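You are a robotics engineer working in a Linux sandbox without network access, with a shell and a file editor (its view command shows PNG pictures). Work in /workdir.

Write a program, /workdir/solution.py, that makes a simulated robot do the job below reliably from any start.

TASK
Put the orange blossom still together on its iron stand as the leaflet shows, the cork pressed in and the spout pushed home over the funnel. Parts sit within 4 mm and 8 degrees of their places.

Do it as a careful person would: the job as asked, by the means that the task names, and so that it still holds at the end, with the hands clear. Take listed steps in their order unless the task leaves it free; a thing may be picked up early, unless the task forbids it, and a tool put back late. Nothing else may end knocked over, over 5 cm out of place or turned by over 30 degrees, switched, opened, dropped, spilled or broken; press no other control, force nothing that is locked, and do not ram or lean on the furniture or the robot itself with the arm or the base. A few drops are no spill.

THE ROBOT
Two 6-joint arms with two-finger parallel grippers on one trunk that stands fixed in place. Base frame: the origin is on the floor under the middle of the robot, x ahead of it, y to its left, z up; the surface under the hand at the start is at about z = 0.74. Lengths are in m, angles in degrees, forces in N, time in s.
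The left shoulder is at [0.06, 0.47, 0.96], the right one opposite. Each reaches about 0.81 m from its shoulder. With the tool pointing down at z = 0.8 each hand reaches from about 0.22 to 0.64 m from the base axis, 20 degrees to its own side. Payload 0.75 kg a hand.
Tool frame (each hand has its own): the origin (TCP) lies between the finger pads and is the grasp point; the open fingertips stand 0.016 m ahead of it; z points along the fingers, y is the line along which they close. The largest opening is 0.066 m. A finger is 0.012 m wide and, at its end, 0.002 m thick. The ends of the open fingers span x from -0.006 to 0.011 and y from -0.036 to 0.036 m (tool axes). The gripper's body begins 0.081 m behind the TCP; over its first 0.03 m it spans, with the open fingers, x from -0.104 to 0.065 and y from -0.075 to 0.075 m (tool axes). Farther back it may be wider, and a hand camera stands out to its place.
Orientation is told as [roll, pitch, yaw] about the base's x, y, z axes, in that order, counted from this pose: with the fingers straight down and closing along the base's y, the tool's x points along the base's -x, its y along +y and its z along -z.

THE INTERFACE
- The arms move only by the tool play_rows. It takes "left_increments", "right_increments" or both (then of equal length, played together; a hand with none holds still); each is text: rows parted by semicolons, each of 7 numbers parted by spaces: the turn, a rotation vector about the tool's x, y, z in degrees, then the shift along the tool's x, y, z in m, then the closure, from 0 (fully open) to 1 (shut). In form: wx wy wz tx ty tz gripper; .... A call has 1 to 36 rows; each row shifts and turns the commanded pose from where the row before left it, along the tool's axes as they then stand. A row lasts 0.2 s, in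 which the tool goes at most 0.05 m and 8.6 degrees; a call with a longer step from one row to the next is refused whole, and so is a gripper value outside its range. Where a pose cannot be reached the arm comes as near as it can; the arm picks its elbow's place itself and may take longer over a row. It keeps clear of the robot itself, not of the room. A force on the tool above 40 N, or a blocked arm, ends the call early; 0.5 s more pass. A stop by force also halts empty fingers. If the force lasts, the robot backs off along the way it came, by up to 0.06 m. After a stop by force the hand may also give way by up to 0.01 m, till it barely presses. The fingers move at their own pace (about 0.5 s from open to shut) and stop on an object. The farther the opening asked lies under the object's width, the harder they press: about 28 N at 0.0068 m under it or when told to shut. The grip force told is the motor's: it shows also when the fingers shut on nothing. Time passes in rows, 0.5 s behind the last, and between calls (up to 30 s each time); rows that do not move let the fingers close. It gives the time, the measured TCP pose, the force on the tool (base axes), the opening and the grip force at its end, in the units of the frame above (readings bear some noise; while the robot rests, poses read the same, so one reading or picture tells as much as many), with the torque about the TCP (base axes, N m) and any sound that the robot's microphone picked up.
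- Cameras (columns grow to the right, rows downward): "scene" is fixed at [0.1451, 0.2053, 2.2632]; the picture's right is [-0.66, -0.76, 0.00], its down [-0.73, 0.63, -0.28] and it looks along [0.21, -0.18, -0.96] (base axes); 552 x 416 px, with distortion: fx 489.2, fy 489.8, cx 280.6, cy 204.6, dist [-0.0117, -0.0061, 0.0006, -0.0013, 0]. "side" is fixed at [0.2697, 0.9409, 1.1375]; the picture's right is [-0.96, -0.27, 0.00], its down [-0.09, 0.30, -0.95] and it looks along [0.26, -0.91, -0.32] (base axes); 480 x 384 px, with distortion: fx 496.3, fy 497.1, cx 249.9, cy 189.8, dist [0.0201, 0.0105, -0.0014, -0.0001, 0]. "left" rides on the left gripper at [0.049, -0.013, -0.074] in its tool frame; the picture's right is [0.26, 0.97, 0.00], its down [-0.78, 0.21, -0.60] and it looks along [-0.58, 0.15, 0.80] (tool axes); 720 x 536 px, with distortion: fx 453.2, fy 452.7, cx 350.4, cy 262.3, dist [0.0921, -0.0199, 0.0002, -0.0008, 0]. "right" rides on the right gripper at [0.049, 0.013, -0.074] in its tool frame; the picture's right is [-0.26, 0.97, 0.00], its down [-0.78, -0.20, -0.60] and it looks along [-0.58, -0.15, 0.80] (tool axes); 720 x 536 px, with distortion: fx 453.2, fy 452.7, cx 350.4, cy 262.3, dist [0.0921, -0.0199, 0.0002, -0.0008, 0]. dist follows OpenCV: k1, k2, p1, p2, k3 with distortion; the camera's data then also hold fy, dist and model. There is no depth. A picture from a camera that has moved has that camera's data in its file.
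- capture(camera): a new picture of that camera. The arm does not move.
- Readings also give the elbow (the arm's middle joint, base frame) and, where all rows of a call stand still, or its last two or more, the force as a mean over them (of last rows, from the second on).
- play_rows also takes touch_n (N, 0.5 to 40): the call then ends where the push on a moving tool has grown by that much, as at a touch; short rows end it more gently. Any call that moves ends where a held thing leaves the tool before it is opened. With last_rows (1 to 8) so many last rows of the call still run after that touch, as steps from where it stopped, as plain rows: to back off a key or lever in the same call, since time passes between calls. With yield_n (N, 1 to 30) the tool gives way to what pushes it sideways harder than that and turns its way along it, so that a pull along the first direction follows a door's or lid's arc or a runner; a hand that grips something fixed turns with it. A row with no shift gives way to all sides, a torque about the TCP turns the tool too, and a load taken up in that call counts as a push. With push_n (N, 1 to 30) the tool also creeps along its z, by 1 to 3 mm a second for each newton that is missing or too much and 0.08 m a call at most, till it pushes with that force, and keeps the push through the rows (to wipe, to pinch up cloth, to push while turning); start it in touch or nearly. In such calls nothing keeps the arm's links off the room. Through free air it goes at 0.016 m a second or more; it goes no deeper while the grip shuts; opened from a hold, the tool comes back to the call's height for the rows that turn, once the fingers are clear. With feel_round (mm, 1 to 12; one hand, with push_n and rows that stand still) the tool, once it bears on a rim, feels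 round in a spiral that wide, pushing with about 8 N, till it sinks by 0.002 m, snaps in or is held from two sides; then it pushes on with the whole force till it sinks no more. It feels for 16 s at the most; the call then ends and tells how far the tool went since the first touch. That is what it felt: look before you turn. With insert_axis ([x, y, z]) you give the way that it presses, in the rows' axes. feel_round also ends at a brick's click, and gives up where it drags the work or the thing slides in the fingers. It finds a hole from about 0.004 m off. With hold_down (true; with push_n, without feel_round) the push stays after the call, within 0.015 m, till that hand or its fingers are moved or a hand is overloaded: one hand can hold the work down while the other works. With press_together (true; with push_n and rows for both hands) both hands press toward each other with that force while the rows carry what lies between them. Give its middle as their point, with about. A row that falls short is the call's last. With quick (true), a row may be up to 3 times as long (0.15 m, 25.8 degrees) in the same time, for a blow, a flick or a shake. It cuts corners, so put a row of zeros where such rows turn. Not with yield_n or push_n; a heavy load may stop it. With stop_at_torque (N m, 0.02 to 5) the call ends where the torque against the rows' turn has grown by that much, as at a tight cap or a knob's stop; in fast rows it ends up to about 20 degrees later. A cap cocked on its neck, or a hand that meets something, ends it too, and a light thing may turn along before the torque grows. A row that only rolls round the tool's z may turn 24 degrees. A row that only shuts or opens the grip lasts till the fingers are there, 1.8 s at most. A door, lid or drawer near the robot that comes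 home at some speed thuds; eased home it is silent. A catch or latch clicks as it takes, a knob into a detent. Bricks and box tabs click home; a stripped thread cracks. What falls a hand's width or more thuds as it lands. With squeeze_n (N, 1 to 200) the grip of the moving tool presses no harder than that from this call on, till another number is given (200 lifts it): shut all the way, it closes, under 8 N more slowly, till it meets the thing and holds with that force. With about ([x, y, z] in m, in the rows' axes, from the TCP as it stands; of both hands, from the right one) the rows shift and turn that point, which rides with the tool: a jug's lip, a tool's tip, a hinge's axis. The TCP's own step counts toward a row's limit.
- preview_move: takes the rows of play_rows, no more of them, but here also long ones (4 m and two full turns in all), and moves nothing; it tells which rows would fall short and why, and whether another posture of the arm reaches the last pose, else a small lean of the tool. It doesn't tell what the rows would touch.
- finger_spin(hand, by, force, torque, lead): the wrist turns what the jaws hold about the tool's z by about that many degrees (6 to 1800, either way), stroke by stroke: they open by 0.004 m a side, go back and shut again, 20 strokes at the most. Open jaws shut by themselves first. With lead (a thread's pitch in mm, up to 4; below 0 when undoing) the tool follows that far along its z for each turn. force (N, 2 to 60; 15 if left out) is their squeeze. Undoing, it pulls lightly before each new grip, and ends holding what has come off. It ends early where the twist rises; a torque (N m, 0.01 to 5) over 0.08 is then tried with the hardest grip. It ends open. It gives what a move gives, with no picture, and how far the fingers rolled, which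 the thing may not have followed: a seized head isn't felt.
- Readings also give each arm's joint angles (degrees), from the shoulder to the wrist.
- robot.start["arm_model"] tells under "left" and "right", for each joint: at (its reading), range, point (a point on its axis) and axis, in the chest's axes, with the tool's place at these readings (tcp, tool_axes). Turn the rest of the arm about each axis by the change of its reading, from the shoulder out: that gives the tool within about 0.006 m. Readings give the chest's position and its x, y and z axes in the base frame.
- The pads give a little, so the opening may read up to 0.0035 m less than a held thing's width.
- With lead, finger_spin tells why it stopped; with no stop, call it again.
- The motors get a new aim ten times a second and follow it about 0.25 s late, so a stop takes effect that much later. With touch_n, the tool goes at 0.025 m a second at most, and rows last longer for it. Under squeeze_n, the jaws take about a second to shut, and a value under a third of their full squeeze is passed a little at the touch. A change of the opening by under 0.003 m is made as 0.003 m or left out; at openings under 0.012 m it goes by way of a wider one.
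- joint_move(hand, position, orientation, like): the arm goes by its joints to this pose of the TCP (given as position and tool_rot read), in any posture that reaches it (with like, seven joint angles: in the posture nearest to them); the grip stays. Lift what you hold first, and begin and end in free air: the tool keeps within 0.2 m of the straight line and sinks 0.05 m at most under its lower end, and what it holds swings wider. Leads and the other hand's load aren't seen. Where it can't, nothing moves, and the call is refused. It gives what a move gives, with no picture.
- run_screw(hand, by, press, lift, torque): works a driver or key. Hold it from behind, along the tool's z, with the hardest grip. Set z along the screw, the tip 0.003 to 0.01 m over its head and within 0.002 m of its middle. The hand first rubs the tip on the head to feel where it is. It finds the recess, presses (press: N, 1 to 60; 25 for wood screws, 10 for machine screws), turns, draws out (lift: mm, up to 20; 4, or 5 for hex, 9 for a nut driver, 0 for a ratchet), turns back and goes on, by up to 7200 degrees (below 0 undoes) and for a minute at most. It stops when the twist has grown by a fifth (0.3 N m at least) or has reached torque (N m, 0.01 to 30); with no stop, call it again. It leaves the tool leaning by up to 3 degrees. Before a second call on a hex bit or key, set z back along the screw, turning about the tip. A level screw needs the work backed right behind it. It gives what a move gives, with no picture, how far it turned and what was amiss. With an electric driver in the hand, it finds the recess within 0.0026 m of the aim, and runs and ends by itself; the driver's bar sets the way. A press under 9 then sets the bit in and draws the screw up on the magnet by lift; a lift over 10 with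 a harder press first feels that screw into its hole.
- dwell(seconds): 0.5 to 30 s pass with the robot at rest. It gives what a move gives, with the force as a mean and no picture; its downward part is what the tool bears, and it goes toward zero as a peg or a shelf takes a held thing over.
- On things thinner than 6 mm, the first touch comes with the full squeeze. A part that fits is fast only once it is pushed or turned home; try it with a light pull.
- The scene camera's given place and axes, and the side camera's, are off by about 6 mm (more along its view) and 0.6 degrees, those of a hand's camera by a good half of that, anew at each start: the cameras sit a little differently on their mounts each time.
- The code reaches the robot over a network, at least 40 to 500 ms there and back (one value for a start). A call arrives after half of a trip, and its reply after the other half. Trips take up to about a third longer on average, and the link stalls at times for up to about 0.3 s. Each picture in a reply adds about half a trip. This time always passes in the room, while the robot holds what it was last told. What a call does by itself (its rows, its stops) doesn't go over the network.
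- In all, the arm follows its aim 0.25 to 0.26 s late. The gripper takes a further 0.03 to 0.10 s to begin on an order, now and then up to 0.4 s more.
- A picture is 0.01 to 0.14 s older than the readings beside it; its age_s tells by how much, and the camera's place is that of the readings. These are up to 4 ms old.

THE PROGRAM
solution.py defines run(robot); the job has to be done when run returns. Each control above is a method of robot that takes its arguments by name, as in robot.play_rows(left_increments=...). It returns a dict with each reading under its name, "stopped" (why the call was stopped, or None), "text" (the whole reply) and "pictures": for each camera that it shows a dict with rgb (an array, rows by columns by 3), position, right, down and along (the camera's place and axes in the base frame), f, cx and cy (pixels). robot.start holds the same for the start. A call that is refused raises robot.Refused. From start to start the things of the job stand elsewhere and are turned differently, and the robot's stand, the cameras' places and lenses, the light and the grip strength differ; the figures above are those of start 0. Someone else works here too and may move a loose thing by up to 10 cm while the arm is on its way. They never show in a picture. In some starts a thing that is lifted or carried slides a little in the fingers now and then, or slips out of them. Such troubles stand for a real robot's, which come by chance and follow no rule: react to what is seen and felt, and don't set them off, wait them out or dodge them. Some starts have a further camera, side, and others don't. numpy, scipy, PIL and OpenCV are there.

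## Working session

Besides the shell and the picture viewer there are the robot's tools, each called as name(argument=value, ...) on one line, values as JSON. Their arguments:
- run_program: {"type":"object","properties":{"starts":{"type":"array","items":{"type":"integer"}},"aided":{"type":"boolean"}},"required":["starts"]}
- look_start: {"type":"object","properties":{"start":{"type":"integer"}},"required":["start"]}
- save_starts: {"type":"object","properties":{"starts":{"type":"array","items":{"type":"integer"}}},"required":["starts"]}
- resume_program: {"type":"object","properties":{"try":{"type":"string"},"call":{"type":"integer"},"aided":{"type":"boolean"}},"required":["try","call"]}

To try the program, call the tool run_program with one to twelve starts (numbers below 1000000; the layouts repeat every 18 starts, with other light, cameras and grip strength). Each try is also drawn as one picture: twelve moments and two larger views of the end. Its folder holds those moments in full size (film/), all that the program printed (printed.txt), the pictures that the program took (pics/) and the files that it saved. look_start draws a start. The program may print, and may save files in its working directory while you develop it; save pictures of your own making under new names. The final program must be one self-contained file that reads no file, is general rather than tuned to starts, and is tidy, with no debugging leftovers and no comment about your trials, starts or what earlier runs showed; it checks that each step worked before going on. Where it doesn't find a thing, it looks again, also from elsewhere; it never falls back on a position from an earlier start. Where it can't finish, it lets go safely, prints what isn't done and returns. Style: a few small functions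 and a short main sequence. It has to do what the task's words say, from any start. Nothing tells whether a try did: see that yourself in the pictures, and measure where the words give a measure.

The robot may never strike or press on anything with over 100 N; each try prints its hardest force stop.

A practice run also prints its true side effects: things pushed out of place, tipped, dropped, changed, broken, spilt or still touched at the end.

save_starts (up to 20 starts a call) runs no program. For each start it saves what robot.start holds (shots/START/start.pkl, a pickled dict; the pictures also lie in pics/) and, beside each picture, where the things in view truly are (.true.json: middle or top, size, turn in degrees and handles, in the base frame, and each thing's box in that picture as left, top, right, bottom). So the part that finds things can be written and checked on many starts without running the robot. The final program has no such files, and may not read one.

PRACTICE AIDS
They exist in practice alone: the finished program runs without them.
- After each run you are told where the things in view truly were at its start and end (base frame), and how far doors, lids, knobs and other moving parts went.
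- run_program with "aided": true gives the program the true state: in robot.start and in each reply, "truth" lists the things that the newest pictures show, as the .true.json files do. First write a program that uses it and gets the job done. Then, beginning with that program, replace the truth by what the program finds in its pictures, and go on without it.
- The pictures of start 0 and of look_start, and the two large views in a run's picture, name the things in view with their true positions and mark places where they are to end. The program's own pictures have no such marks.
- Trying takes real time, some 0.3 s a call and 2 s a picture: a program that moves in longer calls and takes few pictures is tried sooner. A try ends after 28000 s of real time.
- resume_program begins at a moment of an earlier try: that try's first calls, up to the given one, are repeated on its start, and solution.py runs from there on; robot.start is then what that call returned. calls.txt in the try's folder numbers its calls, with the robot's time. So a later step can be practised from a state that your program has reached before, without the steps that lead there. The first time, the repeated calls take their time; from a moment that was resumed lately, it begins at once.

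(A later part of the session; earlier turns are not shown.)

```bash
cd /workdir; cat src/k_seat.py src/l_stand.py src/m_main.py
```

```text
# ---------------------------------------------------------------- seating parts

HARDEST = 36   # N, as the motors tell it
TIP = mm(4, 0, 16)


def ideal(part):
    """A part's pose if it and all under it sat just in the middle of their seats."""
    return ideal(part.parent) @ part.kind.seat if part.parent else part.at


def displaced(bench):
    """Whether the stand is still empty, and has left the place to which it was brought."""
    stand = bench.parts["stand"]
    return bench.parts[ORDER[0]].parent is not stand and (stand.lost or misfit(stand, bench.berth)[0] > 0.025)


class Seating:
    """Brings a held part into its seat, under the other hand's camera."""

    def __init__(self, bench, leg):
        self.bench, self.leg, self.arm, self.helper, self.part = bench, leg, leg.arm, bench.other(leg.arm), leg.arm.held
        entry = self.part.kind.seat[:3, :3] @ self.part.kind.entry[:3, 3]
        self.way, self.depth, self.bearings = unit(entry), norm(entry), []
        self.end = 0.001 if self.part.name == "cork" else -0.002   # the cork is pressed home later

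    def target(self, off):
        """The part's pose that far short of its seat. Once inside, it leans to the side where the still's axis is."""
        support = self.leg.support
        stacked = off < self.depth - 0.003 and not self.part.kind.seat[:2, 3].any()
        inward = np.clip((ideal(support) - support.at)[:3, 3], -0.0012, 0.0012) * (1, 1, 0)
        return shifted(support.at @ pose(off * self.way) @ self.leg.local, stacked * inward)

    def offset(self):
        """How far the part's foot is short of its seat and beside the way to it, and how far the part is turned."""
        along = (apply(inv(self.leg.support.at), self.part.at[:3, 3]) - self.leg.local[:3, 3]) @ self.way
        return along, norm((self.part.at - self.target(along))[:3, 3]), misfit(self.part, self.target(0))[2]

    def advance(self, off, pace=0.003):
        self.bench.move({self.arm: self.target(off) @ self.arm.grip}, pace)

    def watch(self, off):
        """Takes the other hand's camera to a new view of the part's foot."""
        reach = 0.15 + 1.3 * self.part.shape.radius
        self.bearings.append(self.bench.watch(self.helper, self.target(off)[:3, 3], reach, 25, self.bearings[-2:]))

    def look(self, slip=SLIP / 4):
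        """Finds the part and its support with both hands' cameras, allowing for a slide in the fingers."""
        stand, seen = self.bench.parts["stand"], []
        for more in (1, 4, 10):
            if self.part not in seen:
                self.arm.pad.loosen(slip * more)
            elif more > 1:
                stand.loosen(more * spread((2, 2, 0), (0, 0, 1)))
            seen = self.bench.look(self.helper) + self.bench.look(self.arm)
            if not self.arm.holds():
                raise Trouble(f"the {self.part.name} has left the fingers")
            if displaced(self.bench):
                raise Trouble("the stand isn't where it was")
            if self.part in seen and (self.leg.support in seen or self.leg.support.parent in seen):
                return
        raise Trouble(f"the {self.part.name} doesn't show over its seat")

    def line_up(self):
        """Holds the part just off its entry, as seen from two sides."""
        for off, slip in ((0.018, SLIP / 2), (0.007, SLIP / 4)):
            self.watch(self.depth + off)
            self.look(slip)
            self.advance(self.depth + off, 0.006)
        for _ in range(5):
            self.look()
            along, across, turned = self.offset()
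            if across < 0.0014 and along < self.depth + 0.009 and turned < 2.5:
                break
            self.advance(self.depth + 0.005)
        self.arm.free_sag = self.arm.sag

    def lower(self):
        """Moves the part in by short steps, till it goes no farther."""
        stuck = 0
        for _ in range(30):
            before = self.offset()[0]
            self.advance(max(before - (0.006 if before > self.depth - 0.008 else 0.01), self.end))
            stuck = stuck + 1 if before - self.offset()[0] < 0.0015 else 0
            if stuck == 2 or self.offset()[0] < self.end + 0.0007:
                break
        self.arm.tool.loosen(WOBBLE / 2)

    def rise(self, off):
        self.bench.relax(self.arm)
        way = self.leg.support.at[:3, :3] @ self.way
        self.bench.move({self.arm: shifted(self.arm.tool.at, way * (off - self.offset()[0]))}, within=0.003, tries=2)

    def true_enough(self, attempt):
        """Whether the part lies well enough in its seat, asking less with each attempt."""
        _, across, turned = self.offset()
        swung = abs(heading((inv(self.target(0)) @ self.part.at)[:3, 0])) * (self.part.name == "cooler")
        return self.bench.snapped and self.part.name == "cork" or (
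            across < 0.002 + 0.0005 * attempt and turned < 3.5 + 0.5 * attempt and swung < 1 + 0.5 * attempt)

    def run(self):
        """Seats the part and lets it go once it is seen to sit; tells whether it still shows then."""
        self.bench.travel(self.arm, self.target(self.depth + 0.04) @ self.arm.grip)
        self.line_up()
        for attempt in range(5):
            self.lower()
            self.look(SLIP / 2)
            home = self.offset()[0] < max(self.end + 0.003, 0.0025)
            if home and self.true_enough(attempt):
                let_go(self.bench, self.arm, self.leg.support)
                settle(self.leg.support)
                return self.part in self.bench.look(self.helper) + self.bench.look(self.arm)
            self.rise(0.005 if home else self.depth + 0.016)
            if not home:
                self.line_up()
        raise Trouble(f"the {self.part.name} doesn't go into its seat")


def sits(bench, part, slack=0):
    """Whether a part is in its seat."""
    support = bench.parts[part.kind.support]
    across, height, turned = misfit(part, support.at @ part.kind.seat)
    widest = 0.0027 if part.name == "spout" else 0.0035
    return part.parent is support and across < widest + slack and abs(height) < 0.004 and turned < 6.5


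def settle(part):
    """Takes a part in its seat and those under it to stand square, but perhaps nudged a little."""
    if part.parent is None:
        return part.loosen(spread((1, 1, 0), (0, 0, 0.5)))
    settle(part.parent)
    seat, middle = part.kind.seat, part.shape.middle
    shift = np.clip(apply(part.local, middle) - apply(seat, middle), -0.003, 0.003) * (1, 1, 0)
    yaw = 0 if part.round else heading(part.local[:3, 0])
    unsure = spread((1.2, 1.2, 0.4), (0.15, 0.15, 0 if part.round else 1.5))
    part.put(part.parent, shifted(seat @ turn(2, yaw), shift), spread(1.5, 4) if part.name == "spout" else unsure)


def carry(bench, part, leg):
    """Takes a part to the end of a leg; tells whether it was seen in its seat then."""
    if leg.ease < 0.1:
        raise Trouble(f"no hand can carry the {part.name}")
    take(bench, leg.arm, part, leg.grip)
    lift(bench, leg.arm)
    return Seating(bench, leg).run() if leg.support else set_down(bench, leg.arm, leg.local)


def make_ready(bench, part):
    """Finds a part on the table, and slides it nearer if it is too heavy to lift at arm's length."""
    inspect(bench, part)
    drag = Planner(bench, part).drag()
    if drag:
        arm, grip, track, swept = drag
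        for other in swept:
            persist(bench, put_aside, other, [apply(track, part.shape.skin * (1, 1, 0)).reshape(-1, 3)])
        pull(bench, arm, part, grip, track)
        inspect(bench, part)


def put_aside(bench, part, keep_off=()):
    make_ready(bench, part)
    carry(bench, part, Planner(bench, part).aside(keep_off))
    return True


def sort_out(bench, part):
    """While the still isn't yet in the way, moves a part to where one hand can later take it to its seat."""
    ease = Planner(bench, part).foresight().to_seat(part.at).ease
    if ease > 0.35 or Planner(bench, part).aside().ease < max(ease + 0.15, DOABLE + 0.05):
        return True
    return not put_aside(bench, part)


def found_seated(bench, part):
    """Has a close look at a part that may be on its support already; tells whether it sits."""
    settle(part.parent)
    part.loosen(spread(3, 3))
    if not review(bench, part):
        give_up_for_lost(part)
    return sits(bench, part)


def bring(bench, part):
    """Makes room at a part's seat and carries it there, or a stage nearer; tells whether it sits."""
    survey(bench)
    if displaced(bench):
        persist(bench, shift_stand, bench.parts["stand"])
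    hindering, keep_off = Planner(bench, part).hindrances()
    for other in hindering:
        persist(bench, put_aside, other, keep_off)
    if part.parent is None:
        make_ready(bench, part)
    return carry(bench, part, Planner(bench, part).plan()) and sits(bench, part)


def fit(bench, part):
    """Tries to get a part into its seat; tells whether it sits."""
    seated = part.parent and found_seated(bench, part) or bring(bench, part)
    if seated:
        settle(part)
    return seated


def press_down(bench, arm):
    """Pushes down harder and harder, till something snaps home or gives way."""
    start, arm.free_sag = arm.tool.at, arm.sag
    for _ in range(45):
        sunk = (start - arm.tool.at)[2, 3]
        if bench.snapped or sunk > 0.014 or abs(arm.force[2]) > HARDEST:
            break
        bench.move({arm: shifted(start, -(sunk + 0.003) * UP)}, 0.002)
    bench.relax(arm)
    bench.move({arm: shifted(arm.tool.at, 0.04 * UP)}, 0.008)


def press_cork(bench, cork):
    """Presses the cork home from above, with the fingertips; tells whether it has snapped in."""
    if bench.snapped:
        return True
    if bench.troubles:
        persist(bench, fit, cork)
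    tools = mm(0, 0, 27) @ pointing(*grid(range(0, 360, 15), (0, 10, 20, 30), (0, 180))) @ inv(TIP)
    room = Room(bench, [cork])
    eases = {arm: np.minimum(*(ease_of(arm, cork.at @ mm(0, 0, z) @ tools, 0.03, room) for z in (0, 40)))
             - 0.5 * tools[:, 2, 2] + 0.05 * bench.whim(len(tools)) for arm in bench.arms}
    arm = max(eases, key=lambda arm: eases[arm].max())
    tool = tools[eases[arm].argmax()]
    bench.park(bench.other(arm))
    arm.opening = 0.03
    bench.travel(arm, cork.at @ mm(0, 0, 40) @ tool)
    sight(bench, arm, cork)
    bench.move({arm: cork.at @ mm(0, 0, 14) @ tool}, 0.008, 0.003, tries=2)
    sight(bench, arm, cork)
    bench.grip(arm, 0.004)
    bench.move({arm: cork.at @ mm(0, 0, 5) @ tool}, within=0.002, tries=3)
    press_down(bench, arm)
    settle(cork)
    if not bench.snapped:
        raise Trouble("the cork didn't snap home")
    return True


# ---------------------------------------------------------------- sliding the stand to where both arms reach it

BOILER_AT, STAND_HEADING = 0.482 - 0.03j, np.radians(75)   # places on the table are complex numbers here
GYRATION = 0.075                                           # of the stand's friction on the table
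# Ways of shifting the stand, as arrays over many of them: its place and heading so far, the cost, which
# parts it sweeps, and for each pull the arm, the grip, and the places and headings along it.
Ways = namedtuple("Ways", "place yaw cost swept arms grips places yaws")


def some(ways, which):
    return Ways(*(values[which] for values in ways))


def stand_poses(place, yaw):
    return pose(np.stack([place.real, place.imag, np.full(place.shape, TABLE)], -1)) @ turn(2, np.degrees(yaw))


def pulled(place, yaw, pin, stroke, steps=10):
    """The places and headings of the stand while a pin on it is pulled straight."""
    track = [(place, yaw)]
    for _ in range(steps):
        lever = pin * np.exp(1j * yaw)
        yaw = yaw + (lever.conj() * stroke / steps).imag / (GYRATION ** 2 + abs(lever) ** 2)
        place = place + lever + stroke / steps - pin * np.exp(1j * yaw)
        track.append((place, yaw))
    return (np.stack(values, -1) for values in zip(*track))


class Shifting:
    """Searches for the fewest pulls that bring the stand into place, with the fewest parts to put aside."""

    def __init__(self, bench, fixed):
        self.bench, self.stand, self.rng = bench, bench.parts["stand"], np.random.default_rng(bench.troubles)
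        self.others = [part for part in bench.parts.values() if part is not self.stand and not part.lost]
        self.spots = np.array([complex(*part.middle()[:2]) for part in self.others])
        self.radii = np.array([np.percentile(np.linalg.norm((part.skin() - part.middle())[:, :2], axis=1), 98) for part in self.others])
        self.tops = np.array([part.skin()[:, 2].max() for part in self.others])
        self.late = np.array([part.name in LEFT_OF_STILL for part in self.others])
        self.fixed = np.array([part.name in fixed for part in self.others])
        self.bother = 0.7 + 1.5 * ((self.tops > TABLE + 0.06) & ~self.late)
        x = self.stand.skin()[:, 0]
        self.limits = min(bench.top[0][0], x.min() - 0.005), max(bench.top[1][0], x.max() + 0.005)
        self.grips = self.stand.kind.grips
        self.usable = [np.flatnonzero(hand_room(arm, self.stand, 0.025, TABLE) > 0.4) for arm in bench.arms]

    def gaps(self, place, yaw):
        """The room between the stand and each of the other things."""
        q = (self.spots - place[..., None]) * np.exp(-1j * yaw[..., None])
        x = np.clip(q.real, -0.1, 0.1)
        return np.hypot(q.real - x, np.maximum(abs(q.imag) - 0.0257 + 0.0816 * x, 0)) - 0.0295 - self.radii

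    def misplacement(self, ways):
        off = ways.place + SEATS[0] / 1000 * np.exp(1j * ways.yaw) - BOILER_AT
        return (off.real / 0.02) ** 2 + (off.imag / 0.028) ** 2 + (wrap(np.degrees(ways.yaw - STAND_HEADING)) / 16) ** 2

    def in_the_way(self, ways):
        """The parts that are swept, or would be left too near a seat."""
        big, small = (ways.place + x / 1000 * np.exp(1j * ways.yaw) for x in SEATS)
        crowding = (abs(self.spots - big[..., None]) < 0.15) | (abs(self.spots - small[..., None]) < self.radii + 0.06) & self.late
        return (ways.swept | crowding) & ~self.fixed

    def reaches(self, arms, tools):
        """Whether each arm gets through its row of poses, with no joint swinging round on the way."""
        left, right = self.bench.arms
        angles = np.where(arms[:, None, None], right.solve(tools), left.solve(tools))
        return (left.leeway(angles) > 6).all(1) & (abs(np.diff(angles, axis=1)) < 60).all((1, 2))

    def within_limits(self, places, yaws):
        corners = np.array([-0.1 - 0.034j, -0.1 + 0.034j, 0.1 - 0.018j, 0.1 + 0.018j])
        x = (places[..., None] + np.exp(1j * yaws)[..., None] * corners).real
        return (x.min((1, 2)) - 0.03 > self.limits[0]) & (x.max((1, 2)) + 0.03 < self.limits[1])

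    @staticmethod
    def hands(tools):
        """Balls that hold the hand, with room to spare, as it comes, pulls and leaves: their places and radii."""
        hand = hand_balls(0, 0.03)[np.r_[1:FINGER_BALLS:3, FINGER_BALLS:FINGER_BALLS + 11]]
        return apply(np.concatenate([tools, tools[:, [0, -1]] @ STANDOFF], 1), hand[:, :3]), hand[:, 3] + 0.7 * hand[:, 4] + 0.004

    def sweeps(self, places, yaws, tools):
        """Which of the other things the stand or the hand would come too near in each pull."""
        gaps, margin = self.gaps(places, yaws), 0.008 + 0.08 * abs(places - places[:, :1])[..., None]
        swept = (gaps < np.minimum(gaps[:, :1] - 0.002, margin)).any(1)
        balls, room = self.hands(tools)
        flat = balls[..., :2] @ (1, 1j)
        for k, (spot, radius, top) in enumerate(zip(self.spots, self.radii, self.tops)):
            swept[:, k] |= ((abs(flat - spot) < radius + room) & (balls[..., 2] < top + room)).any((1, 2))
        return swept

    def random_pulls(self, ways, count):
        """Pulls that start from the ways and head more or less for the goal: which way, arm, grip, pin and stroke."""
        rng, i, arms = self.rng, self.rng.integers(len(ways.cost), size=2 * count), np.repeat((0, 1), count)
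        grips = np.concatenate([rng.choice(usable, count) for usable in self.usable])
        able = self.reaches(arms, (stand_poses(ways.place[i], ways.yaw[i]) @ self.grips[grips])[:, None])
        i, arms, grips = (np.repeat(values[able], 3) for values in (i, arms, grips))
        pins = (self.grips @ PAD)[grips, :2, 3] @ (1, 1j)
        direct = BOILER_AT + (pins - SEATS[0] / 1000) * np.exp(1j * STAND_HEADING) - ways.place[i] - pins * np.exp(1j * ways.yaw[i])
        stray = rng.choice((0.012, 0.03, 0.1), len(i))
        return i, arms, grips, pins, direct * (1 - 8 * stray * rng.random(len(i))) + stray * (rng.normal(size=(len(i), 2)) @ (1, 1j))

    def extend(self, ways):
        """Many ways that are one pull longer."""
        i, arms, grips, pins, strokes = self.random_pulls(ways, 20000)
        places, yaws = pulled(ways.place[i], ways.yaw[i], pins, strokes)
        tools = stand_poses(places[:, ::5], yaws[:, ::5]) @ self.grips[grips, None]
        able = self.reaches(arms, tools) & self.within_limits(places, yaws)
        i, arms, grips, strokes, places, yaws, tools = (values[able] for values in (i, arms, grips, strokes, places, yaws, tools))
        swept = ways.swept[i] | self.sweeps(places, yaws, tools)
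        history = (np.concatenate([old[i], new[:, None]], 1) for old, new in zip(ways[4:], (arms, grips, places, yaws)))
        longer = Ways(places[:, -1], yaws[:, -1], ways.cost[i] + 1 + 2 * abs(strokes), swept, *history)
        return some(longer, ~(swept & self.fixed).any(1))

    def plan(self):
        """The best way found, as a single one of Ways."""
        at, none = self.stand.at, np.zeros((1, 0), int)
        ways = Ways(np.array([complex(*at[:2, 3])]), np.radians([heading(at[:3, 0])]), np.zeros(1),
                    np.zeros((1, len(self.others)), bool), none, none, np.zeros((1, 0, 11)), np.zeros((1, 0, 11)))
        found = []
        for pulls in range(6):
            total = ways.cost + self.misplacement(ways) + self.in_the_way(ways) @ self.bother
            found += [(total[i], some(ways, i)) for i in np.argsort(total)[:1]]
            if not len(total) or pulls == 5 or min(cost for cost, _ in found) < pulls + 1.2:
                return min(found, key=lambda way: way[0])[1]
            ways = some(ways, np.argsort(ways.cost + 0.6 * np.sqrt(self.misplacement(ways)) + 0.7 * ways.swept @ self.bother))
            ways = self.extend(some(ways, distinct(ways.place.real // 0.015, ways.place.imag // 0.015, ways.yaw // 0.15)[:300]))

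    def keep_off(self, way):
        """Points where no part should be put."""
        outline = thinned(self.stand.shape.skin, 0.015) * 1.1
        tracks = stand_poses(np.append(way.places, way.place), np.append(way.yaws, way.yaw))
        hands = self.hands(stand_poses(way.places, way.yaws) @ self.grips[way.grips, None])
        seats = apply(tracks[-1], [(x / 1000, 0, 0) for x in SEATS])
        return [apply(tracks, outline * (1, 1, 0)).reshape(-1, 3), under(*hands), under(seats, np.array([0.13, 0.055]))]

    def blocking(self, way):
        """The parts to put aside, the tallest first."""
        return sorted(itertools.compress(self.others, self.in_the_way(way)), key=lambda part: -part.skin()[:, 2].max())

    def stuck(self, way):
        """The names of those among them for which there is no room."""
        before, names = self.bench.doubt.save(), []
        for part in self.blocking(way):
            leg = Planner(self.bench, part).aside(self.keep_off(way))
            if leg.ease < DOABLE:
                names.append(part.name)
            else:
                part.local = leg.local
        self.bench.doubt.restore(before)
        return names


def plan_shift(bench):
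    """The way of the stand, the parts to put aside first, and where they must not go."""
    fixed = [*BLOCKS]
    while True:
        shifting = Shifting(bench, fixed)
        way = shifting.plan()
        bench.berth = stand_poses(way.place, way.yaw)
        stuck = shifting.stuck(way)
        if not stuck:
            return way, shifting.blocking(way), shifting.keep_off(way)
        fixed += stuck


def shift_stand(bench, stand):
    """Clears the stand's way and gives it one pull; tells whether it is in place."""
    inspect(bench, stand)
    way, blocking, keep_off = plan_shift(bench)
    for part in blocking:
        persist(bench, put_aside, part, keep_off)
    if len(way.arms):
        track = stand_poses(way.places[0], way.yaws[0])
        pull(bench, bench.arms[way.arms[0]], stand, stand.kind.grips[way.grips[0]], track)
    return not len(way.arms)


# ---------------------------------------------------------------- when something goes wrong

def give_up_for_lost(part):
    """Takes a part to have fallen on the table, somewhere under where it was."""
    part.put(None, shifted(part.at, (TABLE - part.skin()[:, 2].min()) * UP), 0)
    part.lost = part.fallen = True


def mourn(bench, part):
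    """Allows for a part that has left the fingers: it may lie in or on its seat if it was over that."""
    support = bench.parts.get(part.kind.support)
    if support and misfit(part, support.at @ part.kind.seat)[0] < 0.02 + 0.5 * part.shape.radius:
        part.put(support, part.kind.seat, spread((8, 8, 5), (6, 6, 0 if part.round else 10)))
    else:
        give_up_for_lost(part)


def put_back(bench, arm):
    """Gets rid of a held part: leaves it where it rests, else puts it down on the table."""
    part, support = arm.held, bench.parts.get(arm.held.kind.support)
    across, height, turned = misfit(part, support.at @ part.kind.seat) if support else (np.inf,) * 3
    if across < 0.006 and height < 0.004 and turned < 10:
        let_go(bench, arm, support)
    elif support is None or part.skin()[:, 2].min() < TABLE + 0.006:
        let_go(bench, arm, None)
    else:
        if Room(bench, [part]).around(part.skin(), 0).min() < 0.01:
            lift(bench, arm)
        set_down(bench, arm, Planner(bench, part).resting(arm))


def free_hands(bench):
    """Gets both hands empty and clear of what they were at."""
    for arm in bench.arms:
        if arm.holds():
            bench.relax(arm)
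            put_back(bench, arm)
        elif arm.held or arm.opening < WIDEST:
            if arm.held:
                mourn(bench, arm.held)
            arm.held = None
            bench.relax(arm)
            bench.grip(arm, max(arm.opening, arm.gap + LEAVING))
            back_off(bench, arm)
    return True


def persist(bench, step, *details):
    """Repeats a step till it tells that it is done, and sorts out what goes wrong meanwhile."""
    before, tidy, why = bench.troubles, True, "it doesn't come out right"
    for _ in range(10):
        try:
            if not tidy:
                free_hands(bench)
            tidy = True
            if step(bench, *details):
                bench.troubles = before
                return
        except Trouble as trouble:
            bench.troubles, tidy, why = bench.troubles + 1, False, trouble
            print(f"Trying again: {why}.")
    raise Failure(why)


# ---------------------------------------------------------------- the job

def get_ready(bench):
    """Learns how the cameras sit, and where everything lies."""
    if not bench.troubles:
        for arm in bench.arms:
            bench.calibrate(arm)
    survey(bench, 6)
    return True


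def look_over(bench):
    """Checks the finished still, and seats again what has shifted and carries nothing; tells whether all sits."""
    parts = [bench.parts[name] for name in ORDER]
    for part in parts:
        part.loosen(spread(1.5, 1))
    if not review(bench, parts[-1]):
        persist(bench, fit, parts[-1])
    for part in parts:
        if part.name in ("lid", "funnel", "spout") and not sits(bench, part):
            persist(bench, fit, part)
            return False
        if not sits(bench, part, 0.001):
            raise Trouble(f"the {part.name} doesn't sit well")
    return True


def withdraw(bench):
    for arm in bench.arms:
        arm.opening = WIDEST
        bench.park(arm)
    return True


def run(robot):
    bench = Bench(robot)
    steps = [("finding the parts", get_ready), ("placing the stand", shift_stand, bench.parts["stand"])]
    steps += [(f"laying out the {name}", sort_out, bench.parts[name]) for name in ("cork", "bottle", "funnel", "spout")]
    for name in ORDER:
        steps.append((f"seating the {name}", fit, bench.parts[name]))
        if name == "cork":
            steps.append(("pressing the cork in", press_cork, bench.parts[name]))
    steps.append(("the last check", look_over))
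    try:
        while steps:
            persist(bench, *steps[0][1:])
            del steps[0]
    except Failure as why:
        print(f"Giving up: {why}. Not done: {', '.join(step[0] for step in steps)}.")
    try:
        persist(bench, free_hands) if steps else None
        persist(bench, withdraw)
    except Failure as why:
        print(f"The hands could not be drawn clear: {why}.")
```

```bash
cd /workdir; cat src/g_bench.py src/i_plan.py
```

```text
# ---------------------------------------------------------------- the robot at its table

FAR = 0.70                                             # the leaflet and the wall stand beyond this x
TRUNK = 0.19, 0.89                                     # the robot's own body fills the room behind this x, under this z
LEVERS = np.radians([0.6, 0.6, 0.45, 0.3, 0.3, 0.3])   # about how far a degree of each joint carries the hand


class Room:
    """What an arm has to keep clear of: the trunk, the table, the parts on it and perhaps the other arm."""

    def __init__(self, bench, skip=(), arm=None):
        self.skins = [part.skin() for part in bench.parts.values() if part not in skip]
        self.tree = cKDTree(np.vstack(self.skins))
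        self.floor = TABLE + (0 if bench.surveyed else 0.12)
        self.arm = np.c_[*arm.balls(arm.joints.angles, arm.gap)[:2]][np.r_[:FINGER_BALLS:4, FINGER_BALLS:FINGER_BALLS + 19]] if arm else None

    def around(self, places, radii):
        """The free distance round each ball."""
        free = np.minimum(self.tree.query(places, distance_upper_bound=0.1)[0], places[..., 2] - self.floor)
        free = np.minimum(free, (places[..., ::2] - TRUNK).max(-1))
        if self.arm is not None:
            gaps = cdist(places.reshape(-1, 3), self.arm[:, :3]) - self.arm[:, 3]
            free = np.minimum(free, gaps.min(1).reshape(free.shape))
        return free - radii


class Bench:
    """The robot, and all that it knows of its arms and the things before it."""

    def __init__(self, robot):
        self.robot, self.doubt, self.surveyed, self.snapped, self.troubles = robot, Doubt(), False, False, 0
        self.top, self.berth = free_top(robot.start["pictures"]["scene"]), None   # the berth is the stand's chosen pose
        self.arms = [Arm(self.doubt, name, side, robot.start) for name, side in (("left", 1), ("right", -1))]
        self.parts = {name: Part(self.doubt, name) for name in KINDS}

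    def other(self, arm):
        return self.arms[arm is self.arms[0]]

    def whim(self, count):
        """Chance numbers to add to costs, so that a step that went wrong is tried in another way."""
        return min(self.troubles, 3) * CHANCE.random(count)

    def play(self, paths):
        """Runs the arms along paths of joint angles, one row for each."""
        commands = in_short_steps([arm.aim for arm in paths], [arm.commands(path) for arm, path in paths.items()])
        for first in range(0, len(commands[0]), 36):
            aims = {arm: arm.aim for arm in paths}
            rows = {arm.name + "_increments": "; ".join(arm.rows(c[first:first + 36])) for arm, c in zip(paths, commands)}
            try:
                reply = self.robot.play_rows(**rows)
            except self.robot.Refused as why:
                for arm in paths:
                    arm.aim = aims[arm]
                raise Trouble(f"a move was refused ({why})") from why
            self.snapped |= "snap" in str(reply.get("heard"))
            for arm in self.arms:
                arm.read(reply)
            cut_short = reply["stopped"] or next((key for key in reply if "out of reach" in key), None)
            if cut_short:
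                for arm in paths:
                    self.regain(arm)
                raise Trouble(f"the arm stopped ({cut_short})")

    def regain(self, arm):
        """Tells an arm outright to rest where it is, since a stop leaves its command unknown."""
        arm.sag = arm.free_sag
        angles = arm.joints.read + arm.sag
        arm.aim = links(arm.side, angles)[6]
        turned = Rotation.from_matrix(arm.aim[:3, :3] @ DOWNWARD).as_euler("xyz", degrees=True)
        try:
            arm.read(self.robot.joint_move(hand=arm.name, position=arm.aim[:3, 3].tolist(), orientation=turned.tolist(),
                                           like=np.insert(angles, 2, 0).tolist()))
        except self.robot.Refused:
            arm.aim = links(arm.side, arm.joints.read)[6]

    def follow(self, paths):
        """Runs the arms along paths and learns how far their joints sag under what they bear."""
        before = {arm: arm.joints.read for arm in paths}
        self.play(paths)
        for arm in paths:
            arm.learn(arm.joints.read - before[arm])

    def move(self, tools, pace=0.004, within=0.001, tries=1):
        """Takes arms straight to their poses, by pace metres a row; further tries make up for what is missing."""
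        for _ in range(tries):
            count = int(max(arm.distance(tool) for arm, tool in tools.items()) / pace) + 1
            self.follow({arm: arm.line(tool, count) for arm, tool in tools.items()})
            if all(arm.distance(tool) < within for arm, tool in tools.items()):
                return

    def relax(self, arm):
        """Stops an arm from pressing on anything: it is commanded as it last was in free air."""
        arm.sag = arm.free_sag
        self.play({arm: [arm.joints.angles] * 3})

    def grip(self, arm, opening):
        arm.opening = min(opening, WIDEST)
        self.play({arm: [arm.joints.angles] * 4})

    def travel(self, arm, tool):
        """Goes to a pose by the shortest way that keeps well clear of everything."""
        start, end = arm.joints.angles, arm.solve(tool)
        room = Room(self, [arm.held], self.other(arm))
        load = None if arm.held is None else apply(inv(arm.grip), thinned(arm.held.shape.skin, 0.02))
        gap = max(arm.gap, arm.opening)
        places, radii, _ = arm.balls(np.array([start, end]), gap, load)
        least, far = min(0.012, room.around(places, radii).min() - 0.003), max(FAR, (places[..., 0] + radii).max())
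        best = (np.inf, None)
        for corners in sorted(detours(arm, start, end), key=length):
            if length(corners) >= best[0]:
                break
            path = strung(corners, 0.015)
            places = arm.balls(path, gap, load)[0]
            free = room.around(places, radii).min(1)
            beyond = np.maximum((places[..., 0] + radii).max(1) - far, 0)
            cost = length(corners) + 4 * (np.maximum(0.04 - free, 0) + beyond).sum() + 200 * max(least - free.min(), 0)
            if arm.held is not None:
                middles = (links(arm.side, path)[:, 6] @ inv(arm.grip))[:, :3, 3]
                cost += 0.1 * np.maximum(0.8 - arm.reserve(path, WEIGHTS.get(arm.held.name, 0), middles), 0).sum()
            if free.min() > least - 0.006 and cost < best[0]:
                best = (cost, corners)
        if best[1] is None:
            raise Trouble(f"the {arm.name} arm has no free way")
        self.follow({arm: strung(best[1], 0.035 if arm.held is None else 0.025, pause=2)})
        arm.free_sag = arm.sag

    def park(self, arm):
        home = pose((0.32, 0.47 * arm.side, 1.1)) @ pointing(0, 10)
        if norm(change(arm.tool.at, home)[:3]) > 0.04:
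            self.travel(arm, home)

    def viewpoint(self, arm, point, reach, steepness, shun=()):
        """A tool pose from which the camera sees a point from about that far and steeply, and not from shunned bearings."""
        bearing, slope, far, spin = grid(range(-135, 136, 15), range(10, 81, 10), reach * np.array([.8, 1, 1.25, 1.6, 2]), range(-90, 91, 30))
        sight = arm.lens.local @ frame((0, -0.2, 1))
        sight = frame(sight[:3, 2], p=sight[:3, 3])
        eyes = pose(point) @ pointing(bearing, 90 - slope, spin) @ mm(0, 0, -1000 * far)
        angles = arm.solve(eyes @ inv(sight))
        cost = abs(slope - steepness) / 25 + 2.5 * abs(np.log(far / reach)) + abs(spin) / 120
        cost += abs((angles - arm.joints.angles) * LEVERS).max(1) / 2 + np.maximum(15 - arm.leeway(angles), 0) / 15
        cost += sum(np.maximum(60 - abs(wrap(bearing - b)), 0) / 25 for b in shun) + 0.6 * self.whim(len(cost))
        chosen = [i for i in np.argsort(cost) if arm.leeway(angles[i]) > 2][:400]
        room = Room(self, [], self.other(arm))
        places, radii, _ = arm.balls(angles[chosen], WIDEST)
        free = (room.around(places, radii).min(1) > 0.035) & ((places[..., 0] + radii).max(1) < FAR)
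        lines = point + unit(eyes[chosen, :3, 3] - point)[:, None] * np.linspace(0.11, 0.8 * reach, 8)[:, None]
        cost = cost[chosen] + np.maximum(0.04 - room.around(lines, 0).min(1), 0) / 0.015
        if not free.any():
            raise Trouble(f"the {arm.name} camera has no free view")
        best = np.array(chosen)[free][cost[free].argmin()]
        return eyes[best] @ inv(sight), bearing[best]

    def watch(self, arm, point, reach=0.24, steepness=30, shun=()):
        """Takes the camera to look at a point; gives the bearing along which it looks."""
        tool, bearing = self.viewpoint(arm, point, reach, steepness, shun)
        arm.opening = WIDEST
        self.travel(arm, tool)
        return bearing

    def scenery(self, arm):
        """All that may show in the arm's camera."""
        parts = [part for part in self.parts.values() if not part.lost]
        return [*parts, *self.arms[0].fingers, *self.arms[1].fingers, Balls(np.vstack([self.other(arm).bulk(), arm.knuckles()]))]

    def look(self, arm, least=FAIR):
        """Fits the known things in a new picture, the plainest first, and looks for lost ones; gives the parts seen."""
        view = View(self.robot.capture(camera=arm.name)["pictures"][arm.name], arm.lens)
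        scenery = self.scenery(arm)
        for thing in (*self.parts.values(), self.arms[0].pad, self.arms[1].pad):
            thing.loosen(spread(0.1, (0.05, 0.05, 0)))
        shown = {thing: Edges(view, thing, scenery, 7) for thing in scenery[:-1] if thing not in arm.fingers}
        scores = {thing: track(view, thing, scenery, FAIR if isinstance(thing, Part) else SURE)
                  for thing in sorted(shown, key=lambda t: -shown[t].weights.sum())
                  if shown[thing].length > (70 if shown[thing].share > 0.12 else 250)}
        bearing = [part.parent for part in self.parts.values()]
        for thing, score in scores.items():
            if thing.parent is None and thing not in bearing and score < FAIR and shown[thing].share > 0.5:
                thing.lost = True
        lost = [part for part in self.parts.values() if part.lost]
        for _, group in itertools.groupby(sorted(lost, key=rank), rank):
            Search(view, self.scenery(arm), self.top).find(group)
        self.hook(arm, view, scores, shown, lost)
        return [part for part in self.parts.values() if not part.lost and (part in lost or scores.get(part, 0) > least)]

    def hook(self, *a): pass

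    def calibrate(self, arm):
        """Finds how the camera sits on the hand, from the open fingers in its picture."""
        view = View(self.robot.capture(camera=arm.name)["pictures"][arm.name], arm.lens)
        jaws = Thing(self.doubt, arm.tool, shape=Shape(*(Prism(*(apply(jaw.local, end) for end in jaw.shape.prisms[0][:2]), HAND)
                                                         for jaw in arm.fingers)))
        return track(view, jaws, [])


def detours(arm, start, end):
    """Ways between two postures, as lists of corners: straight, or raised and drawn in on the way."""
    tools = links(arm.side, np.array([start, end]))[:, 6]
    inward = unit((shoulder(arm.side) - tools[:, :3, 3]) * (1, 1, 0))
    yield [start, end]
    for lift, pull in zip(*grid((0, 0.04, 0.08, 0.13, 0.19, 0.26), (0, 0.07, 0.15))):
        first, second = np.clip(joints_for(arm.side, shifted(tools, lift * UP + pull * inward)), LOWEST, HIGHEST)
        yield from ([start, first, end], [start, second, end], [start, first, second, end])


def length(corners):
    return abs(np.diff(corners, axis=0) * LEVERS).max(1).sum()


def strung(corners, pace, pause=0):
    """Postures along the corners, pace metres apart, pausing at each."""
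    legs = [np.linspace(a, b, 2 + int(length([a, b]) / pace))[1:] for a, b in zip(corners, corners[1:])]
    return np.vstack([np.vstack([leg, *[leg[-1]] * pause]) for leg in legs])


# ---------------------------------------------------------------- choosing grips

# One carry of a part: with which arm and grip, and to which pose on which support (None for the table).
Leg = namedtuple("Leg", "ease arm grip support local", defaults=[None] * 4)
STANDOFF = mm(0, 0, -50)
TAKING, LEAVING = 0.028, 0.012   # how much wider than a part the fingers come, and at least go
EASY, DOABLE = 0.75, 0.2
DETOUR = 0.3                     # the ease that is lost by putting a part down on its way


def easiest(legs):
    return max(legs, key=lambda leg: leg.ease)


def ease_of(arm, tools, gap, room, weight=0, place=None):
    """How comfortably the arm holds each of the poses: 1 with all room it wants, 0 or less if it can't."""
    angles = arm.solve(tools)
    ease = np.minimum(arm.leeway(angles) / 16 + 0.15, 1)
    if weight:
        ease = np.minimum(ease, arm.reserve(angles, weight, place))
    able = ease > 0.1
    if able.any():
        places, radii, wanted = arm.balls(angles[able], gap)
        ease[able] = np.minimum(ease[able], (room.around(places, radii) / wanted).min(1))
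    return ease


def hand_room(arm, part, gap, floor=0):
    """For each grip, the share of the room wanted that the hand has from the part itself and from a floor."""
    balls = hand_balls(arm.side, gap)
    places = apply(part.at @ part.kind.grips, balls[:, :3])
    free = np.minimum(cKDTree(part.skin()).query(places, distance_upper_bound=0.1)[0], places[..., 2] - floor)
    return ((free - balls[:, 3]) / balls[:, 4]).min(1)


def under(places, radii):
    """Points on the outlines of balls as seen from above, at the height of their lowest point."""
    outline = turn(2, np.arange(0, 360, 15))[:, :3, 0] - UP
    return (places[..., None, :] + radii[:, None, None] * outline).reshape(-1, 3)


def loose_parts(bench):
    return [bench.parts[name] for name in ORDER if bench.parts[name].parent is None]


class Planner:
    """Finds how a part gets to its seat: in one carry, or by way of a place on the table."""

    def __init__(self, bench, part, skip=()):
        self.bench, self.part, self.grips, self.support = bench, part, part.kind.grips, bench.parts[part.kind.support]
        self.room, self.seat = Room(bench, [part, *skip]), self.support.at @ part.kind.seat
        self.turns, self.weight = 36 if part.round else 1, WEIGHTS.get(part.name, 0)
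        self.wide, self.narrow = np.minimum(part.kind.width / 1000 + np.array([TAKING, LEAVING]), WIDEST)
        self.clear = {arm: hand_room(arm, part, (self.wide + self.narrow) / 2) for arm in bench.arms}
        entry = self.seat[:3, :3] @ part.kind.entry[:3, 3]
        self.taking = {arm: self.ease(arm, part.at, self.wide) for arm in bench.arms}
        self.seating = {arm: self.ease(arm, self.seat, self.narrow, arm.side > 0 or part.name not in LEFT_OF_STILL,
                                       entry + 0.03 * unit(entry)) for arm in bench.arms}

    def ease(self, arm, at, gap, usable=True, way=0.04 * UP, lifting=True):
        """For each usable grip, the ease of coming to the part at this pose and of taking it that way from there."""
        ease = np.where(usable & (self.clear[arm] > DOABLE), np.minimum(self.clear[arm], 1), -1.0)
        for shift, back in ((0.0015 * UP, UPRIGHT), (0, STANDOFF), (way, UPRIGHT), (0, mm(0, 0, -20))):
            left = ease > 0.1
            if left.any():
                tools = shifted(at, shift) @ self.grips[left] @ back
                ease[left] = np.minimum(ease[left], ease_of(arm, tools, gap, self.room, lifting * self.weight, at[:3, 3]))
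        return ease

    def any_turn(self, ease):
        """Grips that differ only by a turn of a round part are as good as the best of them."""
        return np.tile(ease.reshape(self.turns, -1).max(0), self.turns)

    def leg(self, arm, taking, leaving, support, local):
        """The best carry by one arm, from the ease of each grip at both ends."""
        start, whim = self.any_turn(taking), 1 + 0.2 * self.bench.whim(len(taking))
        lean = 1 + self.grips[:, :3, 2] @ local[2, :3]
        last = np.argmax(np.minimum(start, leaving) * whim + 0.1 * (start + leaving) - 0.25 * lean)
        styles = len(taking) // self.turns
        first = last % styles + styles * np.argmax((taking * whim)[last % styles::styles])
        grip = self.grips[first]
        return Leg(min(taking[first], leaving[last]), arm, grip, support, local @ self.grips[last] @ inv(grip))

    def to_table(self, at):
        """The best carry to a pose on the table."""
        return easiest(self.leg(arm, ease, self.ease(arm, at, self.narrow, self.any_turn(ease) > DOABLE), None, at)
                       for arm, ease in self.taking.items())

    def to_seat(self, at):
        """The best carry from a pose to the seat."""
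        return easiest(self.leg(arm, self.ease(arm, at, self.wide, self.any_turn(ease) > DOABLE), ease,
                                self.support, self.part.kind.seat) for arm, ease in self.seating.items())

    def places(self, keep_off=()):
        """Poses on free spots of the table: near, roomy ones on the side of the part's seat first."""
        part, (low, high) = self.part, self.bench.top
        rest = part.kind.rests[int(part.name == "spout" and part.at[2, 1] < 0)]
        skin = apply(rest, part.shape.skin)
        footprint = thinned(filled(skin[ConvexHull(skin[:, :2]).vertices] * (1, 1, 0), 3), 0.012)
        x, y, yaw = grid(*(np.arange(a, b, 0.015) for a, b in zip(low, high)), range(0, 360, 360 if part.round else 30))
        turned = pose(np.c_[x, y, 0 * x + TABLE]) @ turn(2, yaw)
        points = apply(turned, footprint)[..., :2]
        taken = np.vstack([filled(other, 4) for other in self.room.skins]
                          + [off[off[:, 2] < TABLE + skin[:, 2].max()] for off in keep_off])
        free = cKDTree(thinned(taken[:, :2], 0.004)).query(points, distance_upper_bound=0.05)[0].min(1)
        usable = np.flatnonzero((free > 0.012) & ((points > low + 0.005) & (points < high)).all((1, 2)))
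        side = -1 if part.name in ("cooler", "cork", "lid") else 1
        away = np.linalg.norm(turned[:, :2, 3] - shoulder(side)[:2], axis=1)
        cost = np.hypot(x - part.at[0, 3], y - part.at[1, 3]) - 4 * np.minimum(free, 0.05) + 3 * np.maximum(away - 0.56, 0)
        usable = usable[np.argsort(cost[usable] + 0.03 * self.bench.whim(len(usable)))]
        return turned[usable[distinct(x[usable] // 0.04, y[usable] // 0.04, yaw[usable])]] @ rest

    def staging(self, worth, keep_off=()):
        """The carry to the first place that is easy to get to and worth enough, else to the best one."""
        best = Leg(-1)
        enough = min(EASY, *(0.9 * max(ease.max() for ease in end.values()) for end in (self.taking, self.seating)))
        for count, at in enumerate(self.places(keep_off)):
            leg = self.to_table(at)
            if leg.ease > max(best.ease, 0):
                best = easiest([best, leg._replace(ease=min(leg.ease, worth(at)))])
            if best.ease >= max(enough - count / 4000, DOABLE):
                break
        return best

    def plan(self):
        """The first carry of the easiest way to the seat."""
        direct = self.to_seat(self.part.at)
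        if direct.ease > np.clip(max(ease.max() for ease in self.taking.values()) - DETOUR, DOABLE, 0.35):
            return direct
        staged = self.staging(lambda at: self.to_seat(at).ease)
        return staged if staged.ease > direct.ease + (DETOUR if direct.ease > DOABLE else 0.05) else direct

    def foresight(self):
        """The planner for the time when the stand is in place, and all earlier parts are on it."""
        bench, before = self.bench, self.bench.doubt.save()
        bench.parts["stand"].local = bench.berth
        for name in ORDER[:ORDER.index(self.part.name)]:
            bench.parts[name].put(bench.parts[KINDS[name].support], KINDS[name].seat, 0)
        later = Planner(bench, self.part, loose_parts(bench))
        bench.doubt.restore(before)
        return later

    def aside(self, keep_off=()):
        """The carry to a spot from where the part can go on to its seat later, or at least to the other hand now."""
        later = self.foresight()
        self.seating = later.seating
        return self.staging(lambda at: max(later.to_seat(at).ease, self.to_seat(at).ease - DETOUR, DOABLE + 0.01), keep_off)

    def resting(self, arm):
        """Where the arm can put down the part that it holds."""
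        def ease(at):
            tools = at @ np.array([arm.grip, arm.grip @ STANDOFF])
            return ease_of(arm, tools, self.narrow, self.room, self.weight, at[:3, 3]).min()
        places = (at @ turn(2, yaw) for at in self.places() for yaw in range(0, 360, 30 if self.part.round else 360))
        best = Leg(0)
        for at in places:
            best = easiest([best, Leg(ease(at), local=at)])
            if best.ease > EASY:
                break
        if best.local is None:
            raise Trouble(f"there is no room to put the {self.part.name} down")
        return best.local

    def roomiest(self):
        """Of the grips that also fit on the table, the one that is easiest at the seat."""
        legs = []
        for arm, ease in self.seating.items():
            ease = np.minimum(ease, self.any_turn(hand_room(arm, self.part, self.wide, TABLE)))
            legs.append(Leg(ease.max(), arm, self.grips[ease.argmax()]))
        return easiest(legs)

    def hindrances(self):
        """The loose parts that leave the hand too little room at the seat, and the points that it needs."""
        loose = [part for part in loose_parts(self.bench) if part is not self.part]
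        ease, arm, grip, *_ = Planner(self.bench, self.part, loose).roomiest()
        places, radii, wanted = arm.balls(arm.solve(self.seat @ grip @ np.array([UPRIGHT, STANDOFF])), self.narrow)
        near = [part for part in loose if ((cKDTree(part.skin()).query(places)[0] - radii) / wanted).min() < 0.7]
        return near if self.roomiest().ease < 0.6 * ease else [], [under(places, radii + wanted)]

    def drag(self):
        """The pull that brings the part near enough to lift it, unless it is: arm, grip, track and parts in the way."""
        part, arm = self.part, self.bench.arms[int(self.part.at[1, 3] < 0)]
        start = self.ease(arm, part.at, self.wide, lifting=False)
        if max(ease.max() for ease in self.taking.values()) >= min(0.4, 0.7 * start.max()):
            return None
        others = [other for other in self.bench.parts.values() if other is not part]
        pins, best = (part.at @ self.grips)[:, :3, 3] - part.at[:3, 3], (-np.inf, None)
        for far, off in zip(*grid(np.arange(0.04, 0.19, 0.02), range(-60, 61, 15))):
            way = level(heading(shoulder(arm.side) - part.middle()) + off)
            track = shifted(part.at, np.outer(np.linspace(0, far, 7), way))
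            lane = cKDTree(apply(track[1:], thinned(part.shape.skin, 0.008)).reshape(-1, 3))
            swept = [other for other in others if lane.query(other.skin(), distance_upper_bound=0.02)[0].min() < 0.014]
            if set(swept) <= set(loose_parts(self.bench)):
                end = np.minimum(self.ease(arm, track[3], self.narrow, start > 0.1, lifting=False),
                                 self.ease(arm, track[-1], self.narrow, start > 0.1))
                merit = start + np.minimum(end, EASY) + 3 * pins @ way - DETOUR * len(swept) - far
                merit[end < DOABLE] = -np.inf
                if merit.max() > best[0]:
                    best = (merit.max(), (arm, self.grips[merit.argmax()], track, swept))
        return best[1]
```

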